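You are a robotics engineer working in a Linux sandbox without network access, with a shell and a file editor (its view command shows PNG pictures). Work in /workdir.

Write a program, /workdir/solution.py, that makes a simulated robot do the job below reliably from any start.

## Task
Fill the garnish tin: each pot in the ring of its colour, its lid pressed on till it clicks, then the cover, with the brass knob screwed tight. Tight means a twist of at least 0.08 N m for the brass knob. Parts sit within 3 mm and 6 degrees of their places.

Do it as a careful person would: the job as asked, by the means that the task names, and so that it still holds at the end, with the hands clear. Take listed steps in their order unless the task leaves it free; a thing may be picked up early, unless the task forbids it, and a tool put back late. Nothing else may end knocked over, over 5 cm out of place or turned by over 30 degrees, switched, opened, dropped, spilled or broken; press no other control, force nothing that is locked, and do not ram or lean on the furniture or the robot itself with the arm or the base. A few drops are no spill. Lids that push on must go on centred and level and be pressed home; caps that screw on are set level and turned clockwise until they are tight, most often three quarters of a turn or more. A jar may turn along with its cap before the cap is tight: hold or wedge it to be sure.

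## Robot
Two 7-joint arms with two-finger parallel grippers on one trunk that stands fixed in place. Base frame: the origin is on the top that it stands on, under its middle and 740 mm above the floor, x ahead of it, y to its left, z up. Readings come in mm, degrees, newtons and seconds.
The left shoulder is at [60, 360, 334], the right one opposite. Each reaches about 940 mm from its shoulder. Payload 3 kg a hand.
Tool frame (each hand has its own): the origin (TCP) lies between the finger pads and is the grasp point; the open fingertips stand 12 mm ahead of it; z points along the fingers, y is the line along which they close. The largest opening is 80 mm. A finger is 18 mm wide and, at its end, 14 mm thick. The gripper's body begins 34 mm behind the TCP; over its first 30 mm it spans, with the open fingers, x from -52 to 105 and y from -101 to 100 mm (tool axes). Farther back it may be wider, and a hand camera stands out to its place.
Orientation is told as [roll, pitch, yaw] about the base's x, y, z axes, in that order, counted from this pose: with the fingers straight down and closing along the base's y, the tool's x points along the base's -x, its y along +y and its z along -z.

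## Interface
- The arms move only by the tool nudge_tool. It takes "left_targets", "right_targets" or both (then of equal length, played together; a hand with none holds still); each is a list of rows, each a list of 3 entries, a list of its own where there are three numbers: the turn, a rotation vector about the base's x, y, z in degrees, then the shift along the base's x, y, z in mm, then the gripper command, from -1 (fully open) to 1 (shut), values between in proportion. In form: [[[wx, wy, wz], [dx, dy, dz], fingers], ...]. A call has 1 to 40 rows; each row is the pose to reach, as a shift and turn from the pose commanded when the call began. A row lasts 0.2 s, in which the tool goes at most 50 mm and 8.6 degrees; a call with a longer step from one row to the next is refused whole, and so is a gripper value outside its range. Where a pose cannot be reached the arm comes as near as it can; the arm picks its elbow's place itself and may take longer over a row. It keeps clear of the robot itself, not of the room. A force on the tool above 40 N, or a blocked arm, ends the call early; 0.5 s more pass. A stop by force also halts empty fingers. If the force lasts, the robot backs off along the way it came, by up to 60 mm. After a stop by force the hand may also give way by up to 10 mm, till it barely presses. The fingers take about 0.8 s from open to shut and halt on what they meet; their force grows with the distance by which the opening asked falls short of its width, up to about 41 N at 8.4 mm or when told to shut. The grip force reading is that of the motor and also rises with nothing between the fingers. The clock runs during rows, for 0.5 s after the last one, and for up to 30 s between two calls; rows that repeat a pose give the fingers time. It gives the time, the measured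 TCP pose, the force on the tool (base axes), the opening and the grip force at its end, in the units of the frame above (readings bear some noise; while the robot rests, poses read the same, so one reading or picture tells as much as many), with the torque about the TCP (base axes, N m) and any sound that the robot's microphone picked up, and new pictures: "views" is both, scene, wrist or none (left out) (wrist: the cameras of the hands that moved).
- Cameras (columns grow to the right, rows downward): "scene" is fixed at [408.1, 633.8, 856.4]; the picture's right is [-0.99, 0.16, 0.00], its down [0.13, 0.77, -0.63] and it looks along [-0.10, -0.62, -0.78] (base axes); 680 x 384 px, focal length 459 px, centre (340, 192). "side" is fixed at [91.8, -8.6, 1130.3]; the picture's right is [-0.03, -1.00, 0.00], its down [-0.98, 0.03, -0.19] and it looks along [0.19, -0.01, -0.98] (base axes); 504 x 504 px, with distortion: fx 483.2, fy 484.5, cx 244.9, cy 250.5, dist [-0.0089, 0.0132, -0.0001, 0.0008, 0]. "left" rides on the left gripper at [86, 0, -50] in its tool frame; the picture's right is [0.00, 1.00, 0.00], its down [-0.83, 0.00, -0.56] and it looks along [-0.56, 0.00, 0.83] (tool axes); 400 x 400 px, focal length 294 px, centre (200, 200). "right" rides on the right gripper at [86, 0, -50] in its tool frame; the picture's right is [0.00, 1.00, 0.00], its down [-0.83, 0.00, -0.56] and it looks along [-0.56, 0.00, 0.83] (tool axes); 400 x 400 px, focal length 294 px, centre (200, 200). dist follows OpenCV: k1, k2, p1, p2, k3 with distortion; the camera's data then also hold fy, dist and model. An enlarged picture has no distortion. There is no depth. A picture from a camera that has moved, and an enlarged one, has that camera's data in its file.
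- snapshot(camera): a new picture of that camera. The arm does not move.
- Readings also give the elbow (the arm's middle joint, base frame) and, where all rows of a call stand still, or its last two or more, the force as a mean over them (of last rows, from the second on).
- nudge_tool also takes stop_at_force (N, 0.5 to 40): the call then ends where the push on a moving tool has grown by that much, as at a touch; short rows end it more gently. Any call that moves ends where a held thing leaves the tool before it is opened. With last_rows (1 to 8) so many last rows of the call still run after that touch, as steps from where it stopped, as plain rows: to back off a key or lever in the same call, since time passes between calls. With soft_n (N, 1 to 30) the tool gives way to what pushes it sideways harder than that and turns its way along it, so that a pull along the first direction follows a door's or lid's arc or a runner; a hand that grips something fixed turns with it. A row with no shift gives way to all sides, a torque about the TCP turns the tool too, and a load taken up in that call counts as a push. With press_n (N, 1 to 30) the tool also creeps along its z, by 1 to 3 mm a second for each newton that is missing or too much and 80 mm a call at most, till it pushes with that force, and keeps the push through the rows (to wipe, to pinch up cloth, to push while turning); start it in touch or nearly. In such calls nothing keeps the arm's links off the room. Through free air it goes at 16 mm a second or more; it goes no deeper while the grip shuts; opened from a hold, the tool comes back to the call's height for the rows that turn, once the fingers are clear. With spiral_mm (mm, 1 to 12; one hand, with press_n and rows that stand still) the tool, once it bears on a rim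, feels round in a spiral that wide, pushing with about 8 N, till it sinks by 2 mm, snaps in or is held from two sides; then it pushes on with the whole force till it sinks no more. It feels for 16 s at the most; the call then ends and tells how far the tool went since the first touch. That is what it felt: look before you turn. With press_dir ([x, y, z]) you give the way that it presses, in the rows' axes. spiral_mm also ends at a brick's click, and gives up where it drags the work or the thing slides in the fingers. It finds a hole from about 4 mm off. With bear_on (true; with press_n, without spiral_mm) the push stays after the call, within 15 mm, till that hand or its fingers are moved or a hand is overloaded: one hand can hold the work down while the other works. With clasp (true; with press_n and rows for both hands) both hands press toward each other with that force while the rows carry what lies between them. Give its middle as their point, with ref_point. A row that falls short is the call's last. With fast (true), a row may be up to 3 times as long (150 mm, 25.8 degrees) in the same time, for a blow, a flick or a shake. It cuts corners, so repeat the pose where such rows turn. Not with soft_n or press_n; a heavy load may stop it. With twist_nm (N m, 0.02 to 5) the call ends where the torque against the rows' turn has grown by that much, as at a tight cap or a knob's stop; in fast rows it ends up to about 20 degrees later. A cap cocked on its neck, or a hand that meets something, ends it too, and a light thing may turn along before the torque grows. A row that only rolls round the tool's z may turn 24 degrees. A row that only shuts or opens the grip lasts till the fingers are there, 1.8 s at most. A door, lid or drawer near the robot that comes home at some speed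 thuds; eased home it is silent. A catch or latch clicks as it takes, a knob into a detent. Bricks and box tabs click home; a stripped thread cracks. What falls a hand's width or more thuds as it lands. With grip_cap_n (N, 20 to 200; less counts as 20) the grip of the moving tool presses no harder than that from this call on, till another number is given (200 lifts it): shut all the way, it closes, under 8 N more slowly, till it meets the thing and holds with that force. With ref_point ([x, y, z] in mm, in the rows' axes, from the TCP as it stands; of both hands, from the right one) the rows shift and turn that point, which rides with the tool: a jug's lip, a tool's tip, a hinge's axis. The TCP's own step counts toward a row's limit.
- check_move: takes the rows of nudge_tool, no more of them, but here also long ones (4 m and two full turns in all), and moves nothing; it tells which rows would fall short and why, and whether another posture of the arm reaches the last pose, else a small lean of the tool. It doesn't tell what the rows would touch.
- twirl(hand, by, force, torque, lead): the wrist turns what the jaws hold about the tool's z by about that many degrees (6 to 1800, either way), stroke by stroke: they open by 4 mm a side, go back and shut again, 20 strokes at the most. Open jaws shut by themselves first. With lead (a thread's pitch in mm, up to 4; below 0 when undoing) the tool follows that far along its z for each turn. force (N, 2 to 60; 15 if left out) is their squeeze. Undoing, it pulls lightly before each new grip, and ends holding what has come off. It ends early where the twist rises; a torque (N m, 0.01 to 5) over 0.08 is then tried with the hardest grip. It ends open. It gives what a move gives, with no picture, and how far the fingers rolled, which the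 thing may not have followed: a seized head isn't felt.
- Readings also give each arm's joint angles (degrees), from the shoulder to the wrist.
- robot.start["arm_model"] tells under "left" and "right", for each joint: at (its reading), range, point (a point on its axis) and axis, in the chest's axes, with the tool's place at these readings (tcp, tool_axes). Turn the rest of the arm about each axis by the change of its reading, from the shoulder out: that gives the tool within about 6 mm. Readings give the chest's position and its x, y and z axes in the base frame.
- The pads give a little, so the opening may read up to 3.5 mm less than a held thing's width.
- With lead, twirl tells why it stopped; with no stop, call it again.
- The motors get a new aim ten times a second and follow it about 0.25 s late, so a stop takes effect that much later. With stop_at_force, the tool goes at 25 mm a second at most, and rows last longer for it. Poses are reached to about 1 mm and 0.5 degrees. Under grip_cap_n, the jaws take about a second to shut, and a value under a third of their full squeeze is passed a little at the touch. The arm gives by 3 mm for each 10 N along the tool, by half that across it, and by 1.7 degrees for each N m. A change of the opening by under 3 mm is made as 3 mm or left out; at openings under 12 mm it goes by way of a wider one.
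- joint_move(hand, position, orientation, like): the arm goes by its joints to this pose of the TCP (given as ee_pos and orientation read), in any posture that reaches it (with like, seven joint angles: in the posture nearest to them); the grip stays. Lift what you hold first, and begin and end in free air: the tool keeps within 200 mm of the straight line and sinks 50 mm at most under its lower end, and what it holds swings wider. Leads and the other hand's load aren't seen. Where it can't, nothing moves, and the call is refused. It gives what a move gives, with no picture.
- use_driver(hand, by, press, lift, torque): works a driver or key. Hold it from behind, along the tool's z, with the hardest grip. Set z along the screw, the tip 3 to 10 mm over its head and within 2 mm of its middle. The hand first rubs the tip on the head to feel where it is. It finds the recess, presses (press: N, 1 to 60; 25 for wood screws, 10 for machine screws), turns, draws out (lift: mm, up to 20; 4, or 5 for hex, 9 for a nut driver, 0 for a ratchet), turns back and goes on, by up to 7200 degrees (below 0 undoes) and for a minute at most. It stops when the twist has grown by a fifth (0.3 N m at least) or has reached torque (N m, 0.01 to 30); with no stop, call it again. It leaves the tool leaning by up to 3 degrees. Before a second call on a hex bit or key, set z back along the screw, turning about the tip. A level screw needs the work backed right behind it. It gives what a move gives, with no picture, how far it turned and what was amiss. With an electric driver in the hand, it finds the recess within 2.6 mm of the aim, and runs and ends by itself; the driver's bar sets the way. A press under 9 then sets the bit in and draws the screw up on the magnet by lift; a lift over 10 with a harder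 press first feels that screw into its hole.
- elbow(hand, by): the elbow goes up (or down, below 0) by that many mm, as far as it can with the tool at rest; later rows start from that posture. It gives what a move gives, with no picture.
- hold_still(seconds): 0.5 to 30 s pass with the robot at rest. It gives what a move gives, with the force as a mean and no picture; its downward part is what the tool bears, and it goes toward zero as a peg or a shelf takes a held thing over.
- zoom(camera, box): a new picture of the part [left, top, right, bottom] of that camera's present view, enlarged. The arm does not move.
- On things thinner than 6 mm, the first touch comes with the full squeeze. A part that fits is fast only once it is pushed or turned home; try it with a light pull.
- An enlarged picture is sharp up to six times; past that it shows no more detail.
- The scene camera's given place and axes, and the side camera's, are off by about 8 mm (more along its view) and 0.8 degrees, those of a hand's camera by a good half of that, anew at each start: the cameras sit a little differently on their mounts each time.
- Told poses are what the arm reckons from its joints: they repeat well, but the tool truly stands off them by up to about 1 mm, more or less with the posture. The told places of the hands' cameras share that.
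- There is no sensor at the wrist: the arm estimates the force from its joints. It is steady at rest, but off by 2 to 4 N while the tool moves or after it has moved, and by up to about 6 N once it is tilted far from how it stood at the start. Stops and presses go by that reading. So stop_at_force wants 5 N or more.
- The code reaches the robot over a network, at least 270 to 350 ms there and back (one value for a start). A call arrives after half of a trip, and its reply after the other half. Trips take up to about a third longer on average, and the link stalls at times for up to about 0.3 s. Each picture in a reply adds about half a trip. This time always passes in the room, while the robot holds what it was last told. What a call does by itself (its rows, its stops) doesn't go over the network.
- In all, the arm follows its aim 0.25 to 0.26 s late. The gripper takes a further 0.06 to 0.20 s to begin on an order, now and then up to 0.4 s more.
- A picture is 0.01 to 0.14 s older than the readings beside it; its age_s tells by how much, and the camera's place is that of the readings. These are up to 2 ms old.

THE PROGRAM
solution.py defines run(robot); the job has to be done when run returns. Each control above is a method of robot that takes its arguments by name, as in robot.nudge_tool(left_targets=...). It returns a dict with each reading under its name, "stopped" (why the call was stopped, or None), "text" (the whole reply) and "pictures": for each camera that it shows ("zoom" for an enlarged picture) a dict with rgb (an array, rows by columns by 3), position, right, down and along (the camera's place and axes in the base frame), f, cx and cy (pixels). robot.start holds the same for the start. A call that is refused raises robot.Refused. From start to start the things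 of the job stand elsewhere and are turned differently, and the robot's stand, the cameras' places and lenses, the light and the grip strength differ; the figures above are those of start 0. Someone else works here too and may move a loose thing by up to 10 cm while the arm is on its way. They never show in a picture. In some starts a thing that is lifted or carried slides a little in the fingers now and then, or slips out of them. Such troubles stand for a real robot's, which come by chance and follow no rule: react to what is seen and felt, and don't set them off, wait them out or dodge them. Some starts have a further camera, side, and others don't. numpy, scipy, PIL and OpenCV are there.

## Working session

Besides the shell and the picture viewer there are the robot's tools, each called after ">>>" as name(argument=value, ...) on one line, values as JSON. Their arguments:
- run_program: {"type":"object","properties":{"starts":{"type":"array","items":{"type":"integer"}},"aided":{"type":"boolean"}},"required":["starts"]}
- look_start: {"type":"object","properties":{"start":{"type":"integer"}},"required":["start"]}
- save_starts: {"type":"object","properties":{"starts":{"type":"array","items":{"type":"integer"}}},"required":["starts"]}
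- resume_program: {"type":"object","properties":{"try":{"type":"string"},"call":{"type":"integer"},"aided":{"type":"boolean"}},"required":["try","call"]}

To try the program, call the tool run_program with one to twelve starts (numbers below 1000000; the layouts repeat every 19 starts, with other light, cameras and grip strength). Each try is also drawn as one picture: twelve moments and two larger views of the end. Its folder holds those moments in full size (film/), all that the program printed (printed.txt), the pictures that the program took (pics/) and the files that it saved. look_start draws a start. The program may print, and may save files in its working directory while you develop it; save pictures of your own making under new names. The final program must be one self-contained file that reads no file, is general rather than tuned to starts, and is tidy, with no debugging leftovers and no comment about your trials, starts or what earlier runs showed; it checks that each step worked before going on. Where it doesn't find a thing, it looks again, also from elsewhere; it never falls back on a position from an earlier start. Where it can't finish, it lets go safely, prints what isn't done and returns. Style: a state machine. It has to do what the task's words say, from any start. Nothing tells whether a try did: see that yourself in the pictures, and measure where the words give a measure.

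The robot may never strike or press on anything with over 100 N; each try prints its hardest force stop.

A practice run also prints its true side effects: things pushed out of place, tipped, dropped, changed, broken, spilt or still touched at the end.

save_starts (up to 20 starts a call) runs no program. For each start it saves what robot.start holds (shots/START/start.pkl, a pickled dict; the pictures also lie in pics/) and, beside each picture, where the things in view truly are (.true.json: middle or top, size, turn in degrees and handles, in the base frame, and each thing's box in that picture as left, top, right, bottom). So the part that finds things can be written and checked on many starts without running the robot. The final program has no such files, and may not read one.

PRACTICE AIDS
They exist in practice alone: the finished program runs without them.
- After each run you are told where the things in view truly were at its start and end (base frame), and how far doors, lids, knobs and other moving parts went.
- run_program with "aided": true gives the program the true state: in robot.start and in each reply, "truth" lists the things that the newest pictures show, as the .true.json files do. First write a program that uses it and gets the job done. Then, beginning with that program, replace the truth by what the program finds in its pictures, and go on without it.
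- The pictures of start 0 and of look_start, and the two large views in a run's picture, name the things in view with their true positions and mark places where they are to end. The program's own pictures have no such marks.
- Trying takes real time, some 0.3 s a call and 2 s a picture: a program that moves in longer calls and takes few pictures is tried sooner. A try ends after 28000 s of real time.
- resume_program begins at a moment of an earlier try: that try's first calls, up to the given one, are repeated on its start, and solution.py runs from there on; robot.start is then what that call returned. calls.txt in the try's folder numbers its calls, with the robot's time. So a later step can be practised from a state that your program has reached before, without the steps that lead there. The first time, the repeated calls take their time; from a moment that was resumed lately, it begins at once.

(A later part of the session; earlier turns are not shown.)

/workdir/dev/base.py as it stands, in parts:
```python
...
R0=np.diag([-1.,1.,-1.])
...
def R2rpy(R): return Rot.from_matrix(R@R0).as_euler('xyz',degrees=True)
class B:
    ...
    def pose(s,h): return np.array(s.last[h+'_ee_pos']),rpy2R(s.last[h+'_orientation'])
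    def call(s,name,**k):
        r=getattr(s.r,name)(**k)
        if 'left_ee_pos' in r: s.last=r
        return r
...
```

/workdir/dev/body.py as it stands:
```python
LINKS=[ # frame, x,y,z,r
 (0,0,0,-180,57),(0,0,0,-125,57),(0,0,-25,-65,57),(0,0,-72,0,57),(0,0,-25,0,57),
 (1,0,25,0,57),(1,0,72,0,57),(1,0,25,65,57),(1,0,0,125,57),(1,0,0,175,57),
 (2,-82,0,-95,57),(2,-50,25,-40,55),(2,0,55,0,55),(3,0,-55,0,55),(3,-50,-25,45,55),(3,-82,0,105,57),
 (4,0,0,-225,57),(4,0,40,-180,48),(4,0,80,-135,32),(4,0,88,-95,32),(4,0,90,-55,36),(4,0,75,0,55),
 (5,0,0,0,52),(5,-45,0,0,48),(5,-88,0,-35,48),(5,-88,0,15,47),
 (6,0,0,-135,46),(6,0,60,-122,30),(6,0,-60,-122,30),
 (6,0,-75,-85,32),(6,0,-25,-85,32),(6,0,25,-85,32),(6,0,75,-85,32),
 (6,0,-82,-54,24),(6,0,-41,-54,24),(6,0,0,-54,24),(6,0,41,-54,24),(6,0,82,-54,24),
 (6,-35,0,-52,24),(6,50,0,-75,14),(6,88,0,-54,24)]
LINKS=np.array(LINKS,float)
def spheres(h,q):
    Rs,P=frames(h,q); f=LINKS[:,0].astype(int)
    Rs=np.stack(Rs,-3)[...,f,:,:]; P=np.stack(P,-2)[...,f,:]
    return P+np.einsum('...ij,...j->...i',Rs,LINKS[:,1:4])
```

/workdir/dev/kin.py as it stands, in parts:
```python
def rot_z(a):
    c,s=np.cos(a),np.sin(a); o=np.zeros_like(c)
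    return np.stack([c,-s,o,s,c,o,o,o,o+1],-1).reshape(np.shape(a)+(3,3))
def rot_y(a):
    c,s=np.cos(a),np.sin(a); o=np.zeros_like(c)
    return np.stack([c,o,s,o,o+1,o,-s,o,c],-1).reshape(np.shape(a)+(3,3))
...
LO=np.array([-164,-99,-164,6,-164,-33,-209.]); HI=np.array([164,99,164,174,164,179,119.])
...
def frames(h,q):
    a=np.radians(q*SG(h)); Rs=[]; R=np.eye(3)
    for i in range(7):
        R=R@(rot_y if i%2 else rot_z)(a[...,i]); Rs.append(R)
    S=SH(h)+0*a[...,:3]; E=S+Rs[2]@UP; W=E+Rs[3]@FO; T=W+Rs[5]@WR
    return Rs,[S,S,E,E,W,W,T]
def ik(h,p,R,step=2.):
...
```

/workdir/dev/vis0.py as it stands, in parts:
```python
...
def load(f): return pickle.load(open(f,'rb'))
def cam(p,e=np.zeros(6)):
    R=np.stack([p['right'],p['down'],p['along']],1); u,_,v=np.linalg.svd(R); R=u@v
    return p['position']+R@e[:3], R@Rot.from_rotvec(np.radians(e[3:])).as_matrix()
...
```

View /workdir/view/a.png

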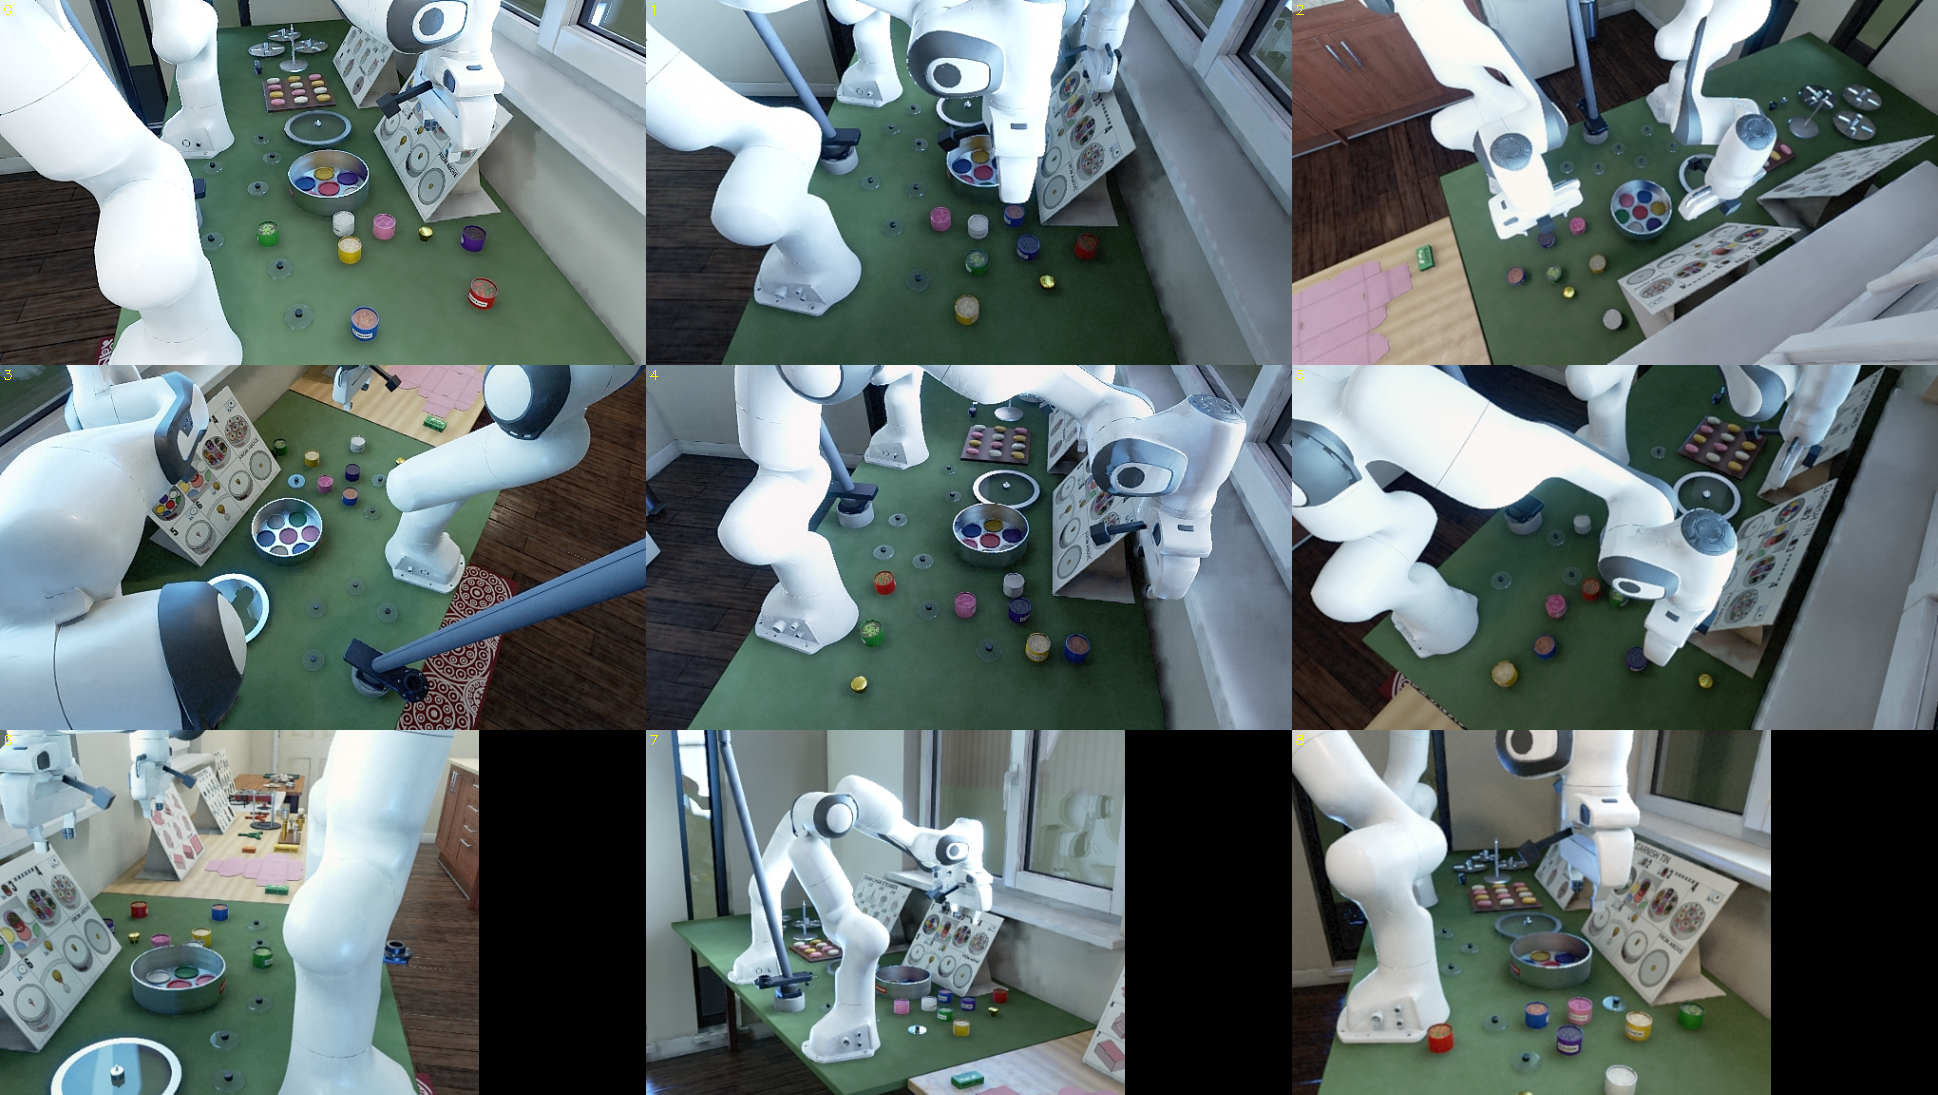

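```bash
cd /workdir; python3 - <<'E'
import pickle,numpy as np,sys,cv2
sys.path.insert(0,'dev')
from vis0 import *
def ray(p,u):
    c,R=cam(p); d=R@np.array([(u[0]-p['cx'])/p['f'],(u[1]-p['cy'])/p['f'],1]); return c,d
def M(x,y,cx,cy): return ((x-cx)/.95,(y-cy)/.95)
p=pickle.load(open('shots/11/start.pkl','rb'))['pictures']['side']
for u in [(790,975),(725,750)]:
    c,d=ray(p,M(*u,646,730)); print('pole',c+d*(-c[1]/d[1]))
for u in [(760,985),(813,980),(793,1005)]:
    c,d=ray(p,M(*u,646,730)); print('br',c+d*(-c[1]/d[1]))
p=pickle.load(open('shots/11/start.pkl','rb'))['pictures']['scene']
for u in [(830,130),(755,15),(828,135),(858,137)]:
    c,d=ray(p,M(*u,646,0)); print('pole',c+d*(-c[1]/d[1]))
def tri(a,b):
    A=np.stack([a[1],-b[1]],1); t=np.linalg.lstsq(A,b[0]-a[0],rcond=None)[0]; return (a[0]+a[1]*t[0]).round(),(b[0]+b[1]*t[1]).round()
s=pickle.load(open('shots/11/start.pkl','rb'))['pictures']
print('card top',tri(ray(s['scene'],M(1136,152,646,0)),ray(s['side'],M(1004,918,646,730))))
print('card bot',tri(ray(s['scene'],M(1041,220,646,0)),ray(s['side'],M(963,989,646,730))))
E
mkdir -p dev/old; cat dev/base.py dev/kin.py > solution.py; cat >> solution.py <<'E'
import time
def tool(yaw,tilt=0):
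    return rot_z(np.radians(yaw))@rot_y(np.radians(tilt))@R0
def run(robot):
    b=B(robot); log=[]
    def jm(h,q):
        Rs,P=frames(h,np.array(q,float))
        try: r=b.call('joint_move',hand=h,position=P[6].tolist(),orientation=R2rpy(Rs[6]).tolist(),like=list(map(float,q))); b.cmd[h]=b.pose(h)
        except robot.Refused as e: print('refused',e)
    def chk(h,p,R):
        p0,Ra=b.cmd[h]
        rows=[[Rot.from_matrix(R@Ra.T).as_rotvec(degrees=True).tolist(),(np.array(p)-p0).tolist(),-1]]
        t=robot.check_move(**{h+'_targets':rows})['text']
        log.append((h,np.array(p),R,b.last['left_joint angles'],b.last['right_joint angles'],t))
    rng=np.random.default_rng(0)
    jm('left',[-70,-20,0,140,0,60,-70]); jm('right',[0,-15,0,145,0,50,0])
    for i in range(350):
        r=rng.uniform(110,290); a=rng.uniform(-1.7,2.2)
        chk('right',[60+r*np.cos(a),-360+r*np.sin(a),25],tool(rng.uniform(-180,180),0 if i<230 else rng.uniform(-40,40)))
    for i in range(120):
        chk('right',[rng.uniform(0,220),rng.uniform(-200,260),25],tool(rng.uniform(-180,180)))
    jm('right',[-70,-20,0,140,0,60,-70]); jm('left',[30,-15,0,145,0,50,30])
    for i in range(200):
        r=rng.uniform(110,240); a=rng.uniform(-.7,2.0)
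        chk('left',[60+r*np.cos(a),-360+r*np.sin(a),25],tool(rng.uniform(-180,180)))
    pickle.dump(log,open('log.pkl','wb'))
E
```

```text
pole [  2.60027777   0.         138.78224634]
pole [-1.60839341e+02 -2.27373675e-13  8.27380918e+02]
br [-9.95349078e+01  2.27373675e-13  1.21636495e+02]
br [ 82.32584402   0.         108.70953776]
br [ 8.49318112  0.         33.99029948]
pole [-11.63696914   0.         133.6596444 ]
pole [-86.44404492   0.         431.17026808]
pole [-21.51293038   0.         116.61586268]
pole [ 57.10549732   0.         111.66593594]
card top (array([ 655., -258.,  308.]), array([ 657., -261.,  307.]))
card bot (array([ 521., -234.,   75.]), array([ 522., -235.,   75.]))
```

>>> run_program(starts=[0])

```text
start 0: the program ran to its end; ended at 233 s after 674 calls; force stops 0; side effects: none; picture: runs/008_start0/film.png
truly, at the start (base frame, mm): garnish tin middle [370.0, -24.0, 30.0], turned -84.0 degrees; candied fruit pot middle [200.0, -331.0, 18.0], turned 74.0 degrees; pistachio pot middle [180.0, -202.0, 18.0], turned -16.0 degrees; coconut pot middle [593.0, -320.0, 18.0], turned 115.0 degrees; raisin pot middle [426.0, -200.0, 18.0], turned -10.0 degrees; cashew pot middle [399.0, -459.0, 18.0], turned 53.0 degrees; almond pot middle [291.0, -342.0, 18.0], turned 64.0 degrees; rose petal pot middle [71.0, -230.0, 18.0], turned -11.0 degrees; tin cover middle [416.0, 239.0, 18.0], turned -91.0 degrees; pot lid middle [222.0, 328.0, 10.0], turned -170.0 degrees; pot lid middle [256.0, 141.0, 10.0], turned -117.0 degrees; pot lid middle [97.0, 184.0, 10.0], turned 48.0 degrees; pot lid middle [197.0, 36.0, 10.0], turned -116.0 degrees; pot lid middle [149.0, -71.0, 10.0], turned -149.0 degrees; pot lid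 middle [327.0, -190.0, 10.0], turned 84.0 degrees; pot lid middle [245.0, -426.0, 10.0], turned -108.0 degrees
truly, at the end (base frame, mm): garnish tin middle [370.0, -24.0, 30.0], turned -84.0 degrees; candied fruit pot middle [200.0, -331.0, 18.0], turned 74.0 degrees; pistachio pot middle [180.0, -202.0, 18.0], turned -16.0 degrees; coconut pot middle [593.0, -320.0, 18.0], turned 115.0 degrees; raisin pot middle [426.0, -200.0, 18.0], turned -10.0 degrees; cashew pot middle [399.0, -459.0, 18.0], turned 53.0 degrees; almond pot middle [291.0, -342.0, 18.0], turned 64.0 degrees; rose petal pot middle [71.0, -230.0, 18.0], turned -11.0 degrees; tin cover middle [416.0, 239.0, 18.0], turned -91.0 degrees; pot lid middle [222.0, 328.0, 10.0], turned -170.0 degrees; pot lid middle [256.0, 141.0, 10.0], turned -117.0 degrees; pot lid middle [97.0, 184.0, 10.0], turned 48.0 degrees; pot lid middle [197.0, 36.0, 10.0], turned -116.0 degrees; pot lid middle [149.0, -71.0, 10.0], turned -149.0 degrees; pot lid middle [327.0, -190.0, 10.0], turned 84.0 degrees; pot lid middle [245.0, -426.0, 10.0], turned -108.0 degrees
```

```bash
cd /workdir/dev; cat > t5.py <<'E'
exec(open('base.py').read()); exec(open('kin.py').read()); exec(open('body.py').read())
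import re,collections
L=pickle.load(open('../runs/008_start0/log.pkl','rb'))
POLE=[(0,0,20,55),(0,0,70,45),(45,0,108,32),(0,0,108,35),(-50,0,108,35),(-90,0,112,40)]+[(-8-(z-135)*.235,0,z,22) for z in range(150,1000,40)]
BASE=[]
for y in(360,-360): BASE+=[(60,y,30,75),(60,y,105,62),(-20,y-40,30,60),(-20,y+40,30,60),(0,y,80,60)]
FIX=np.array(POLE+BASE,float); f=LINKS[:,0]
def clr(h,Q,oq):
    S=spheres(h,Q); o='left' if h=='right' else 'right'; O=np.c_[spheres(o,np.array(oq)),LINKS[:,4]]
    def d(A,r,Bc,Br): return (np.linalg.norm(A[:,:,None]-Bc[...,None,:,:],axis=-1)-r[:,None]-Br).min((1,2))
    m=f>=2; a=f>=4; lo=(f<=1)&(np.arange(len(f))<7); hd=f==6; f4=(f==4)&(LINKS[:,3]<-100)|(f==3)
    return np.stack([d(S[:,m],LINKS[m,4],FIX[None,:len(POLE),:3],FIX[:len(POLE),3]),d(S[:,m],LINKS[m,4],FIX[None,len(POLE):,:3],FIX[len(POLE):,3]),d(S[:,m],LINKS[m,4],O[None,:,:3],O[:,3]),d(S[:,a],LINKS[a,4],S[:,lo],LINKS[lo,4]),d(S[:,hd],LINKS[hd,4],S[:,f4],LINKS[f4,4])],1)
out=[]
for h,p,R,ql,qr,t in L:
    k='ok' if 'every row is in reach' in t else 'other' if 'another posture' in t else 'no'
    Q=ik(h,p,R)
    if len(Q)==0: out.append((h,k,-999,-1,0,t,p,None)); continue
    C=clr(h,Q,ql if h=='right' else qr); c=C.min(1); i=c.argmax()
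    out.append((h,k,c[i],C[i].argmin(),np.minimum(Q-LO,HI-Q).min(1)[i],t,p,Q[i]))
pickle.dump(out,open('o5.pkl','wb'))
for name,sl in (('own vert',slice(0,230)),('own tilt',slice(230,350)),('pole',slice(350,470)),('other',slice(470,670))):
    print(name)
    for lo,hi in [(-1000,-900),(-900,-20),(-20,-10),(-10,-5),(-5,0),(0,5),(5,10),(10,15),(15,20),(20,30),(30,1000)]:
        c=collections.Counter((o[1],int(o[3])) for o in out[sl] if lo<=o[2]<hi); print('  ',lo,hi,sorted(c.items()))
E
python3 t5.py
```

```text
own vert
   -1000 -900 []
   -900 -20 [(('no', 0), 6), (('no', 1), 22), (('other', 0), 3)]
   -20 -10 [(('no', 0), 2), (('no', 1), 16), (('other', 0), 1)]
   -10 -5 [(('no', 1), 7), (('other', 0), 1)]
   -5 0 [(('no', 1), 8), (('other', 0), 4)]
   0 5 [(('no', 1), 8), (('other', 0), 1)]
   5 10 [(('no', 1), 9), (('other', 0), 1)]
   10 15 [(('no', 1), 6), (('other', 0), 1)]
   15 20 [(('no', 1), 2), (('other', 0), 3), (('other', 1), 1)]
   20 30 [(('no', 0), 1), (('no', 1), 10), (('ok', 0), 1), (('other', 0), 3), (('other', 1), 2)]
   30 1000 [(('no', 1), 3), (('ok', 0), 1), (('ok', 1), 57), (('ok', 4), 2), (('other', 0), 7), (('other', 1), 39), (('other', 4), 2)]
own tilt
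   -1000 -900 [(('no', -1), 12)]
   -900 -20 [(('no', 0), 3), (('no', 1), 9), (('other', 0), 1)]
   -20 -10 [(('no', 1), 2), (('other', 0), 2)]
   -10 -5 [(('no', 1), 2)]
   -5 0 [(('no', 1), 3)]
   0 5 [(('no', 1), 3), (('no', 3), 1)]
   5 10 [(('no', 1), 2), (('other', 0), 1)]
   10 15 [(('no', 1), 3), (('no', 3), 1), (('ok', 3), 1), (('other', 0), 1), (('other', 1), 1)]
   15 20 [(('no', 1), 5)]
   20 30 [(('no', 1), 6), (('ok', 0), 1), (('ok', 3), 1), (('other', 1), 1)]
   30 1000 [(('no', 1), 3), (('ok', 0), 3), (('ok', 1), 28), (('ok', 3), 6), (('ok', 4), 1), (('other', 0), 1), (('other', 1), 15), (('other', 3), 1)]
pole
   -1000 -900 []
   -900 -20 [(('no', 0), 21), (('no', 1), 3), (('other', 0), 1)]
   -20 -10 [(('no', 1), 2), (('ok', 0), 1), (('other', 0), 4)]
   -10 -5 [(('no', 0), 1), (('ok', 0), 3), (('other', 0), 1)]
   -5 0 [(('no', 1), 2), (('ok', 0), 1), (('other', 0), 3)]
   0 5 [(('no', 0), 2), (('no', 1), 3), (('no', 2), 1), (('ok', 0), 1), (('other', 0), 1)]
   5 10 [(('no', 1), 2), (('no', 2), 1), (('other', 0), 1)]
   10 15 [(('no', 1), 4), (('other', 0), 1)]
   15 20 [(('ok', 0), 1), (('other', 0), 2)]
   20 30 [(('no', 0), 1), (('no', 1), 2), (('ok', 0), 4), (('ok', 1), 1), (('other', 0), 1), (('other', 1), 1)]
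   30 1000 [(('ok', 0), 17), (('ok', 1), 6), (('ok', 2), 3), (('other', 0), 13), (('other', 1), 7), (('other', 2), 1)]
other
   -1000 -900 [(('no', -1), 21)]
   -900 -20 [(('no', 1), 35), (('no', 2), 2)]
   -20 -10 [(('no', 1), 19), (('no', 2), 5)]
   -10 -5 [(('no', 1), 4), (('no', 2), 5)]
   -5 0 [(('no', 1), 8), (('no', 2), 2), (('other', 0), 1)]
   0 5 [(('no', 0), 1), (('no', 1), 4), (('no', 2), 4), (('other', 0), 1)]
   5 10 [(('no', 0), 1), (('no', 1), 3), (('no', 2), 2), (('ok', 0), 1)]
   10 15 [(('no', 1), 9), (('no', 2), 4), (('ok', 0), 2), (('ok', 2), 1), (('other', 0), 2)]
   15 20 [(('no', 1), 4), (('no', 2), 1), (('ok', 0), 1), (('other', 2), 1)]
   20 30 [(('no', 1), 8), (('no', 2), 1), (('ok', 1), 1), (('ok', 2), 4)]
   30 1000 [(('no', 1), 1), (('no', 2), 2), (('ok', 0), 3), (('ok', 1), 19), (('ok', 2), 8), (('other', 1), 2), (('other', 2), 7)]
```

```bash
cd /workdir/dev; cat >> t5.py <<'E'
print('----')
rows=[]
for h,p,R,ql,qr,t in L:
    k='ok' if 'every row is in reach' in t else 'other' if 'another posture' in t else 'no'
    Q=ik(h,p,R)
    if len(Q)==0: continue
    C=clr(h,Q,ql if h=='right' else qr); c=C[:,1:].min(1); i=c.argmax()
    yaw=R2rpy(R)
    rel=np.degrees(np.arctan2(p[1]+360,p[0]-60))
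    if k=='no' and c[i]>27: print('NO ',h,p.round(),yaw.round(),'r',np.hypot(p[0]-60,p[1]+360).round(),'az',rel.round(),C[i].round(),C[:,0].max().round(),Q[i].round(),len(Q))
    if k!='no' and (c[i]<25 or C[:,0].max()<-10): print('YES',h,p.round(),yaw.round(),'r',np.hypot(p[0]-60,p[1]+360).round(),'az',rel.round(),C[i].round(),C[:,0].max().round(),Q[i].round())
E
python3 t5.py | sed -n '/----/,$p' | sort | cut -c1-170
```

```text
----
NO  left [   4. -134.   25.] [  0.   0. -28.] r 233.0 az 104.0 [-39.  41. 101. 220. 172.] 4.0 [125.  31. -24. 134.  35.  21.  43.] 83
NO  left [  -7. -162.   25.] [  0.   0. 124.] r 209.0 az 109.0 [-50.  33.  66. 223. 180.] 56.0 [ 140.   40.  -38.  126.   51.   31. -173.] 83
NO  left [  48. -129.   25.] [  0.   0. -40.] r 231.0 az 93.0 [-24.  54. 100. 209. 176.] 6.0 [124.  31. -26. 135.  39.  21.  23.] 85
NO  left [ 201. -234.   25.] [  0.   0. 164.] r 189.0 az 42.0 [-51.  38.  36. 276. 179.] 175.0 [ -52.  -62.  124.  107.   67.   52. -157.] 71
NO  left [ 253. -408.   25.] [  0.   0. 120.] r 199.0 az -14.0 [142.  60.  55. 381. 163.] 142.0 [-125.  -89. -117.   40.  -68.   74. -149.] 26
NO  right [   3. -109.   25.] [  0. -37. -99.] r 258.0 az 103.0 [-58. 140. 219. 149. 183.] -58.0 [-127.  -23. -142.  155.  -10.   45. -159.] 78
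NO  right [   7. -100.   25.] [0. 0. 4.] r 265.0 az 102.0 [-48.  66. 247. 107. 150.] -48.0 [ 108.   23.  -14.  149. -150.  -11. -119.] 235
NO  right [   9. -102.   25.] [   0.    0. -153.] r 263.0 az 101.0 [-27.  83. 318. 102. 153.] -27.0 [  88.   16.   27.  170.   59.   -8. -151.] 233
NO  right [  1. -12.  25.] [  0.   0. -24.] r 353.0 az 100.0 [-54. 154. 219. 171. 165.] -54.0 [119.  18. -10. 159.  40.   5.  93.] 169
NO  right [  14. -168.   25.] [   0.    0. -149.] r 197.0 az 103.0 [ 33.  32. 360.  46. 165.] 33.0 [ 146.   15.  -18.  168.  121.    5. -203.] 88
NO  right [  2. -99.  25.] [   0.    0. -163.] r 268.0 az 103.0 [-37.  74. 245. 109. 150.] -37.0 [ 108.   23.  -13.  147. -154.  -11.   53.] 237
NO  right [  31. -111.   25.] [   0.    0. -175.] r 251.0 az 97.0 [-35.  65. 240.  92. 152.] -30.0 [ 94.  22.   8. 150. 163.  -9. 113.] 241
NO  right [  54. -118.   25.] [  0. -28. -64.] r 242.0 az 91.0 [-50. 110. 272. 140. 180.] -50.0 [ -67.  -12.  164.  164.  -11.   30. -189.] 61
NO  right [  57. -173.   25.] [   0.    0. -151.] r 187.0 az 91.0 [ 34.  32. 293.  45. 159.] 34.0 [  82.   17.   -3.  162. -155.   -2.   25.] 75
NO  right [  7. 122.  25.] [   0.    0. -141.] r 485.0 az 96.0 [-43.  61. 117. 241. 173.] -8.0 [ 110.   27.  -10.  137.   17.   16. -135.] 84
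NO  right [  80. -155.   25.] [  0.   0. 179.] r 206.0 az 84.0 [ 24.  35. 272.  49. 157.] 24.0 [ 87.  18.   4. 157. 163.  -5. 109.] 92
NO  right [ -23. -119.   25.] [  0.   0. -84.] r 254.0 az 109.0 [-23.  88. 273.  93. 152.] -23.0 [ -63.  -20.  157.  157. -120.   -9.  -61.] 214
NO  right [ -5. -83.  25.] [  0.   0. 166.] r 285.0 az 103.0 [-51.  81. 262.  87. 143.] -51.0 [ 130.   26.  -40.  153. -109.  -18.   37.] 216
NO  right [ -62. -122.   25.] [   0.  -29. -168.] r 267.0 az 117.0 [-24.  46. 308.  65. 157.] -24.0 [-147.  -36. -113.  170.   56.   -4. -151.] 245
NO  right [ 1. 38. 25.] [  0.   0. -46.] r 402.0 az 98.0 [-52. 144. 185. 150. 169.] -52.0 [-108.  -22. -162.  151.  -39.   11. -187.] 138
NO  right [ 11. -98.  25.] [   0.    0. -150.] r 267.0 az 100.0 [-47.  91. 229. 114. 150.] -28.0 [ 96.  23.  10. 147. 160. -11.  95.] 232
NO  right [ 11. 102.  25.] [   0.    0. -176.] r 465.0 az 96.0 [-50.  63. 107. 226. 173.] -41.0 [ 120.   27.  -19.  140.   31.   16. -111.] 85
NO  right [ 11. 102.  25.] [  0.   0. 169.] r 464.0 az 96.0 [-51.  70. 104. 225. 173.] -45.0 [122.  27. -20. 140.  34.  17. -97.] 86
NO  right [ 157. -287.   25.] [   0.  -36. -127.] r 121.0 az 37.0 [155.  37. 294.  59. 125.] 155.0 [-113.  -41.  156.  147. -161.  -32.  -29.] 36
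NO  right [ 17. 112.  25.] [   0.    0. -102.] r 474.0 az 95.0 [-66.  58.  99. 220. 173.] 0.0 [  78.   27.   13.  139.  -22.   16. -147.] 78
NO  right [ 189. -459.   25.] [   0.  -19. -162.] r 162.0 az -38.0 [341.  31. 566.  53. 145.] 341.0 [-12.  26.   3. 158. 143. -16.  11.] 107
NO  right [ 196. -475.   25.] [ -0.   5. -70.] r 178.0 az -40.0 [357.  28. 587.  51. 157.] 357.0 [-48.  17.  23. 166. 128.  -4. -83.] 105
NO  right [ 217. -230.   25.] [  0.   0. 136.] r 203.0 az 40.0 [198.  33. 461.  47. 161.] 198.0 [  19.   15.    1.  165. -127.    1.   11.] 99
NO  right [ 221. -228.   25.] [ 0.  0. 40.] r 208.0 az 39.0 [149.  31. 332.  61. 165.] 149.0 [ 83.  15. -19. 168. 115.   5. -91.] 102
NO  right [ 246. -289.   25.] [  0.   0. 103.] r 200.0 az 21.0 [235.  30. 415.  44. 160.] 266.0 [  36.   16.    3.  163.  136.   -1. -201.] 102
NO  right [ 30. 165.  25.] [   0.    0. -125.] r 526.0 az 93.0 [-33.  35.  64. 247. 182.] 29.0 [ 148.   48.  -50.  125.   64.   39. -183.] 80
NO  right [ 38. -21.  25.] [ 0.  0. 64.] r 339.0 az 94.0 [-59. 142. 267. 156. 163.] -59.0 [107.  17.  -5. 162.  36.   2.   3.] 176
NO  right [ 59. -30.  25.] [  0.   0. 125.] r 330.0 az 90.0 [-31. 164. 266. 168. 166.] -29.0 [-57. -18. 162. 160.  62.   6. -81.] 190
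NO  right [ 61. -13.  25.] [0. 0. 3.] r 347.0 az 90.0 [-48. 162. 212. 170. 169.] -45.0 [133.  21. -28. 156.  65.  11.  39.] 158
NO  right [ 68. -28.  25.] [ 0.  0. 70.] r 332.0 az 89.0 [-63. 139. 163. 180. 142.] -63.0 [  82.   29.   11.  134.  163.  -18. -143.] 167
NO  right [ 74. 107.  25.] [  0.   0. 144.] r 467.0 az 88.0 [-60. 104. 117. 220. 177.] -20.0 [135.  34. -39. 137.  55.  25. -95.] 86
NO  right [ 77. -86.  25.] [   0.    0. -116.] r 274.0 az 86.0 [-18. 139. 212. 170. 149.] -17.0 [ 78.  23.  17. 147. 146. -12.  63.] 235
NO  right [ 77. -97.  25.] [  0.   0. -39.] r 263.0 az 86.0 [-26.  89. 270. 115. 150.] -26.0 [  97.   22.  -24.  153. -127.  -11. -119.] 272
NO  right [ 81. -91.  25.] [   0.    0. -148.] r 270.0 az 86.0 [-37. 116. 257. 130. 150.] -37.0 [ -86.  -23.  161.  149. -141.  -12.    7.] 230
NO  right [ 84. 103.  25.] [  0.   0. 149.] r 464.0 az 87.0 [-59. 105. 118. 216. 179.] -25.0 [ 141.   38.  -45.  137.   62.   29. -105.] 87
NO  right [ 88. -93.  25.] [ 0.  0. 60.] r 268.0 az 84.0 [-13.  87. 218. 124. 150.] -13.0 [-105.  -23. -160.  150.  139.  -11. -107.] 230
NO  right [ 9. 68. 25.] [  0.   0. -27.] r 431.0 az 97.0 [-42. 114. 142. 134. 181.] -42.0 [-151.  -44. -124.  141.  -75.   36. -185.] 108
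NO  right [18. 11. 25.] [  0.   0. -68.] r 373.0 az 96.0 [-61. 149. 206. 173. 164.] -61.0 [  92.   18.    2.  158.   -8.    4. -189.] 150
NO  right [25. 21. 25.] [ 0.  0. 79.] r 383.0 az 95.0 [-47. 177. 230. 178. 175.] -47.0 [151.  29. -42. 150.  68.  21. -33.] 153
NO  right [39. 21. 25.] [   0.    0. -133.] r 381.0 az 93.0 [-52. 164. 206. 186. 165.] -52.0 [  98.   19.   -3.  156.    9.    5. -141.] 168
NO  right [52. 51. 25.] [  0.   0. 136.] r 411.0 az 91.0 [-64. 160. 173. 202. 168.] -64.0 [103.  21.  -8. 151.  19.   9. -59.] 144
NO  right [70. 44. 25.] [ 0.  0. 54.] r 404.0 az 89.0 [-38. 151. 192. 189. 175.] -36.0 [140.  29. -39. 147.  62.  20. -11.] 152
NO  right [81. 28. 25.] [  0.   0. 108.] r 389.0 az 87.0 [-59. 194. 211. 180. 171.] -59.0 [146.  31. -46. 149.  70.  23. -71.] 142
NO  right [83. 37. 25.] [  0.   0. -96.] r 397.0 az 87.0 [-46. 144. 168. 195. 167.] -24.0 [  97.   20.   -6.  153.   18.    7. -191.] 129
YES left [ 223. -359.   25.] [   0.    0. -153.] r 163.0 az 0.0 [ 47.  42.  15. 371. 172.] 236.0 [ 86.  59. -12.  75.  14.  48. -83.]
YES left [ 228. -355.   25.] [  0.   0. 178.] r 168.0 az 2.0 [ 16.  42.  18. 365. 165.] 237.0 [ -85.  -61.  155.   75.   29.   50. -119.]
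YES left [ 231. -358.   25.] [   0.    0. -169.] r 171.0 az 1.0 [ 50.  46.  21. 372. 167.] 236.0 [ 85.  59. -12.  74.  14.  48. -99.]
YES right [  56. -578.   25.] [  0. -40. -58.] r 218.0 az -91.0 [225.  12. 496.  18. 171.] 311.0 [160.  48.  51. 166. 162.  13.  97.]
YES right [  57. -127.   25.] [ 0.  1. 28.] r 233.0 az 91.0 [-11.  73. 335.  78. 172.] -11.0 [-22. -20. 138. 168. 100.  15. -11.]
YES right [  68. -110.   25.] [  0.   0. -87.] r 250.0 az 88.0 [-43. 118. 269. 146. 155.] -15.0 [ 86.  18.  20. 161. 109.  -6.  83.]
YES right [  75. -176.   25.] [ 0.  0. 46.] r 184.0 az 85.0 [ 51.  16. 303.  65. 159.] 51.0 [  77.   16.   -2.  162. -156.   -2. -175.]
YES right [ -45. -114.   25.] [  0.   0. -86.] r 268.0 az 113.0 [-38.  95. 265. 160. 150.] -20.0 [ 121.   23.  -17.  149. -144.  -11.  -25.]
YES right [ -66. -157.   25.] [ 0.  0. 27.] r 239.0 az 122.0 [ 18.  19. 382.  81. 158.] 18.0 [129.  17.  12. 162. 112.  -4.   1.]
YES right [ -74. -118.   25.] [   0.    0. -175.] r 277.0 az 119.0 [-50.  54. 272. 126. 149.] -28.0 [ 123.   24.   -9.  145. -163.  -12.   93.]
YES right [ 135. -111.   25.] [  0. -38. -92.] r 260.0 az 73.0 [-14. 172. 214. 173. 183.] -14.0 [ 120.   23.  -37.  153.   13.   47. -199.]
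YES right [ 265. -305.   25.] [ -0. -34.  46.] r 212.0 az 15.0 [250.  34. 566.  14. 171.] 250.0 [-82.  35.  55. 169. 163.  18. 117.]
YES right [ 297. -395.   25.] [  0. -24.  -0.] r 239.0 az -8.0 [303.  40. 463.  23. 177.] 323.0 [-139.  -14.  141.  169.  164.   24. -159.]
YES right [ 42. 121.  25.] [   0.    0. -179.] r 481.0 az 92.0 [-18.  57.  82. 221. 183.] -18.0 [ 163.   60.  -63.  132.   81.   51. -139.]
YES right [ 85. -83.  25.] [   0.    0. -179.] r 278.0 az 85.0 [-25. 104. 282. 105. 156.] -25.0 [ -99.  -15. -163.  169.   52.   -6. -135.]
YES right [ 97. -13.  25.] [ 0.  0. 32.] r 349.0 az 84.0 [-64. 184. 224. 170. 170.] -24.0 [129.  22. -31. 156.  66.  12.   3.]
YES right [-29. -86.  25.] [  0.  25. -76.] r 289.0 az 108.0 [-27. 100. 288.  62. 175.] -27.0 [  61.   17.   36.  161. -163.   21.  -27.]
YES right [110. -48.  25.] [  0.   0. -55.] r 316.0 az 81.0 [-39. 155. 263. 156. 166.] -16.0 [115.  18. -18. 161.  68.   6.  85.]
YES right [138.  54.  25.] [  0.   0. -40.] r 421.0 az 79.0 [-19. 149. 180. 200. 173.] -19.0 [121.  27. -32. 146.  53.  17.  81.]
YES right [73. 57. 25.] [   0.    0. -160.] r 417.0 az 88.0 [-14. 119. 148. 133. 171.] -14.0 [ 36.  31.  41. 145. -62.  22. -67.]
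YES right [99. 41. 25.] [   0.    0. -135.] r 403.0 az 85.0 [-53. 150. 181. 199. 168.] -11.0 [ 102.   21.  -11.  152.   27.    9. -161.]
```

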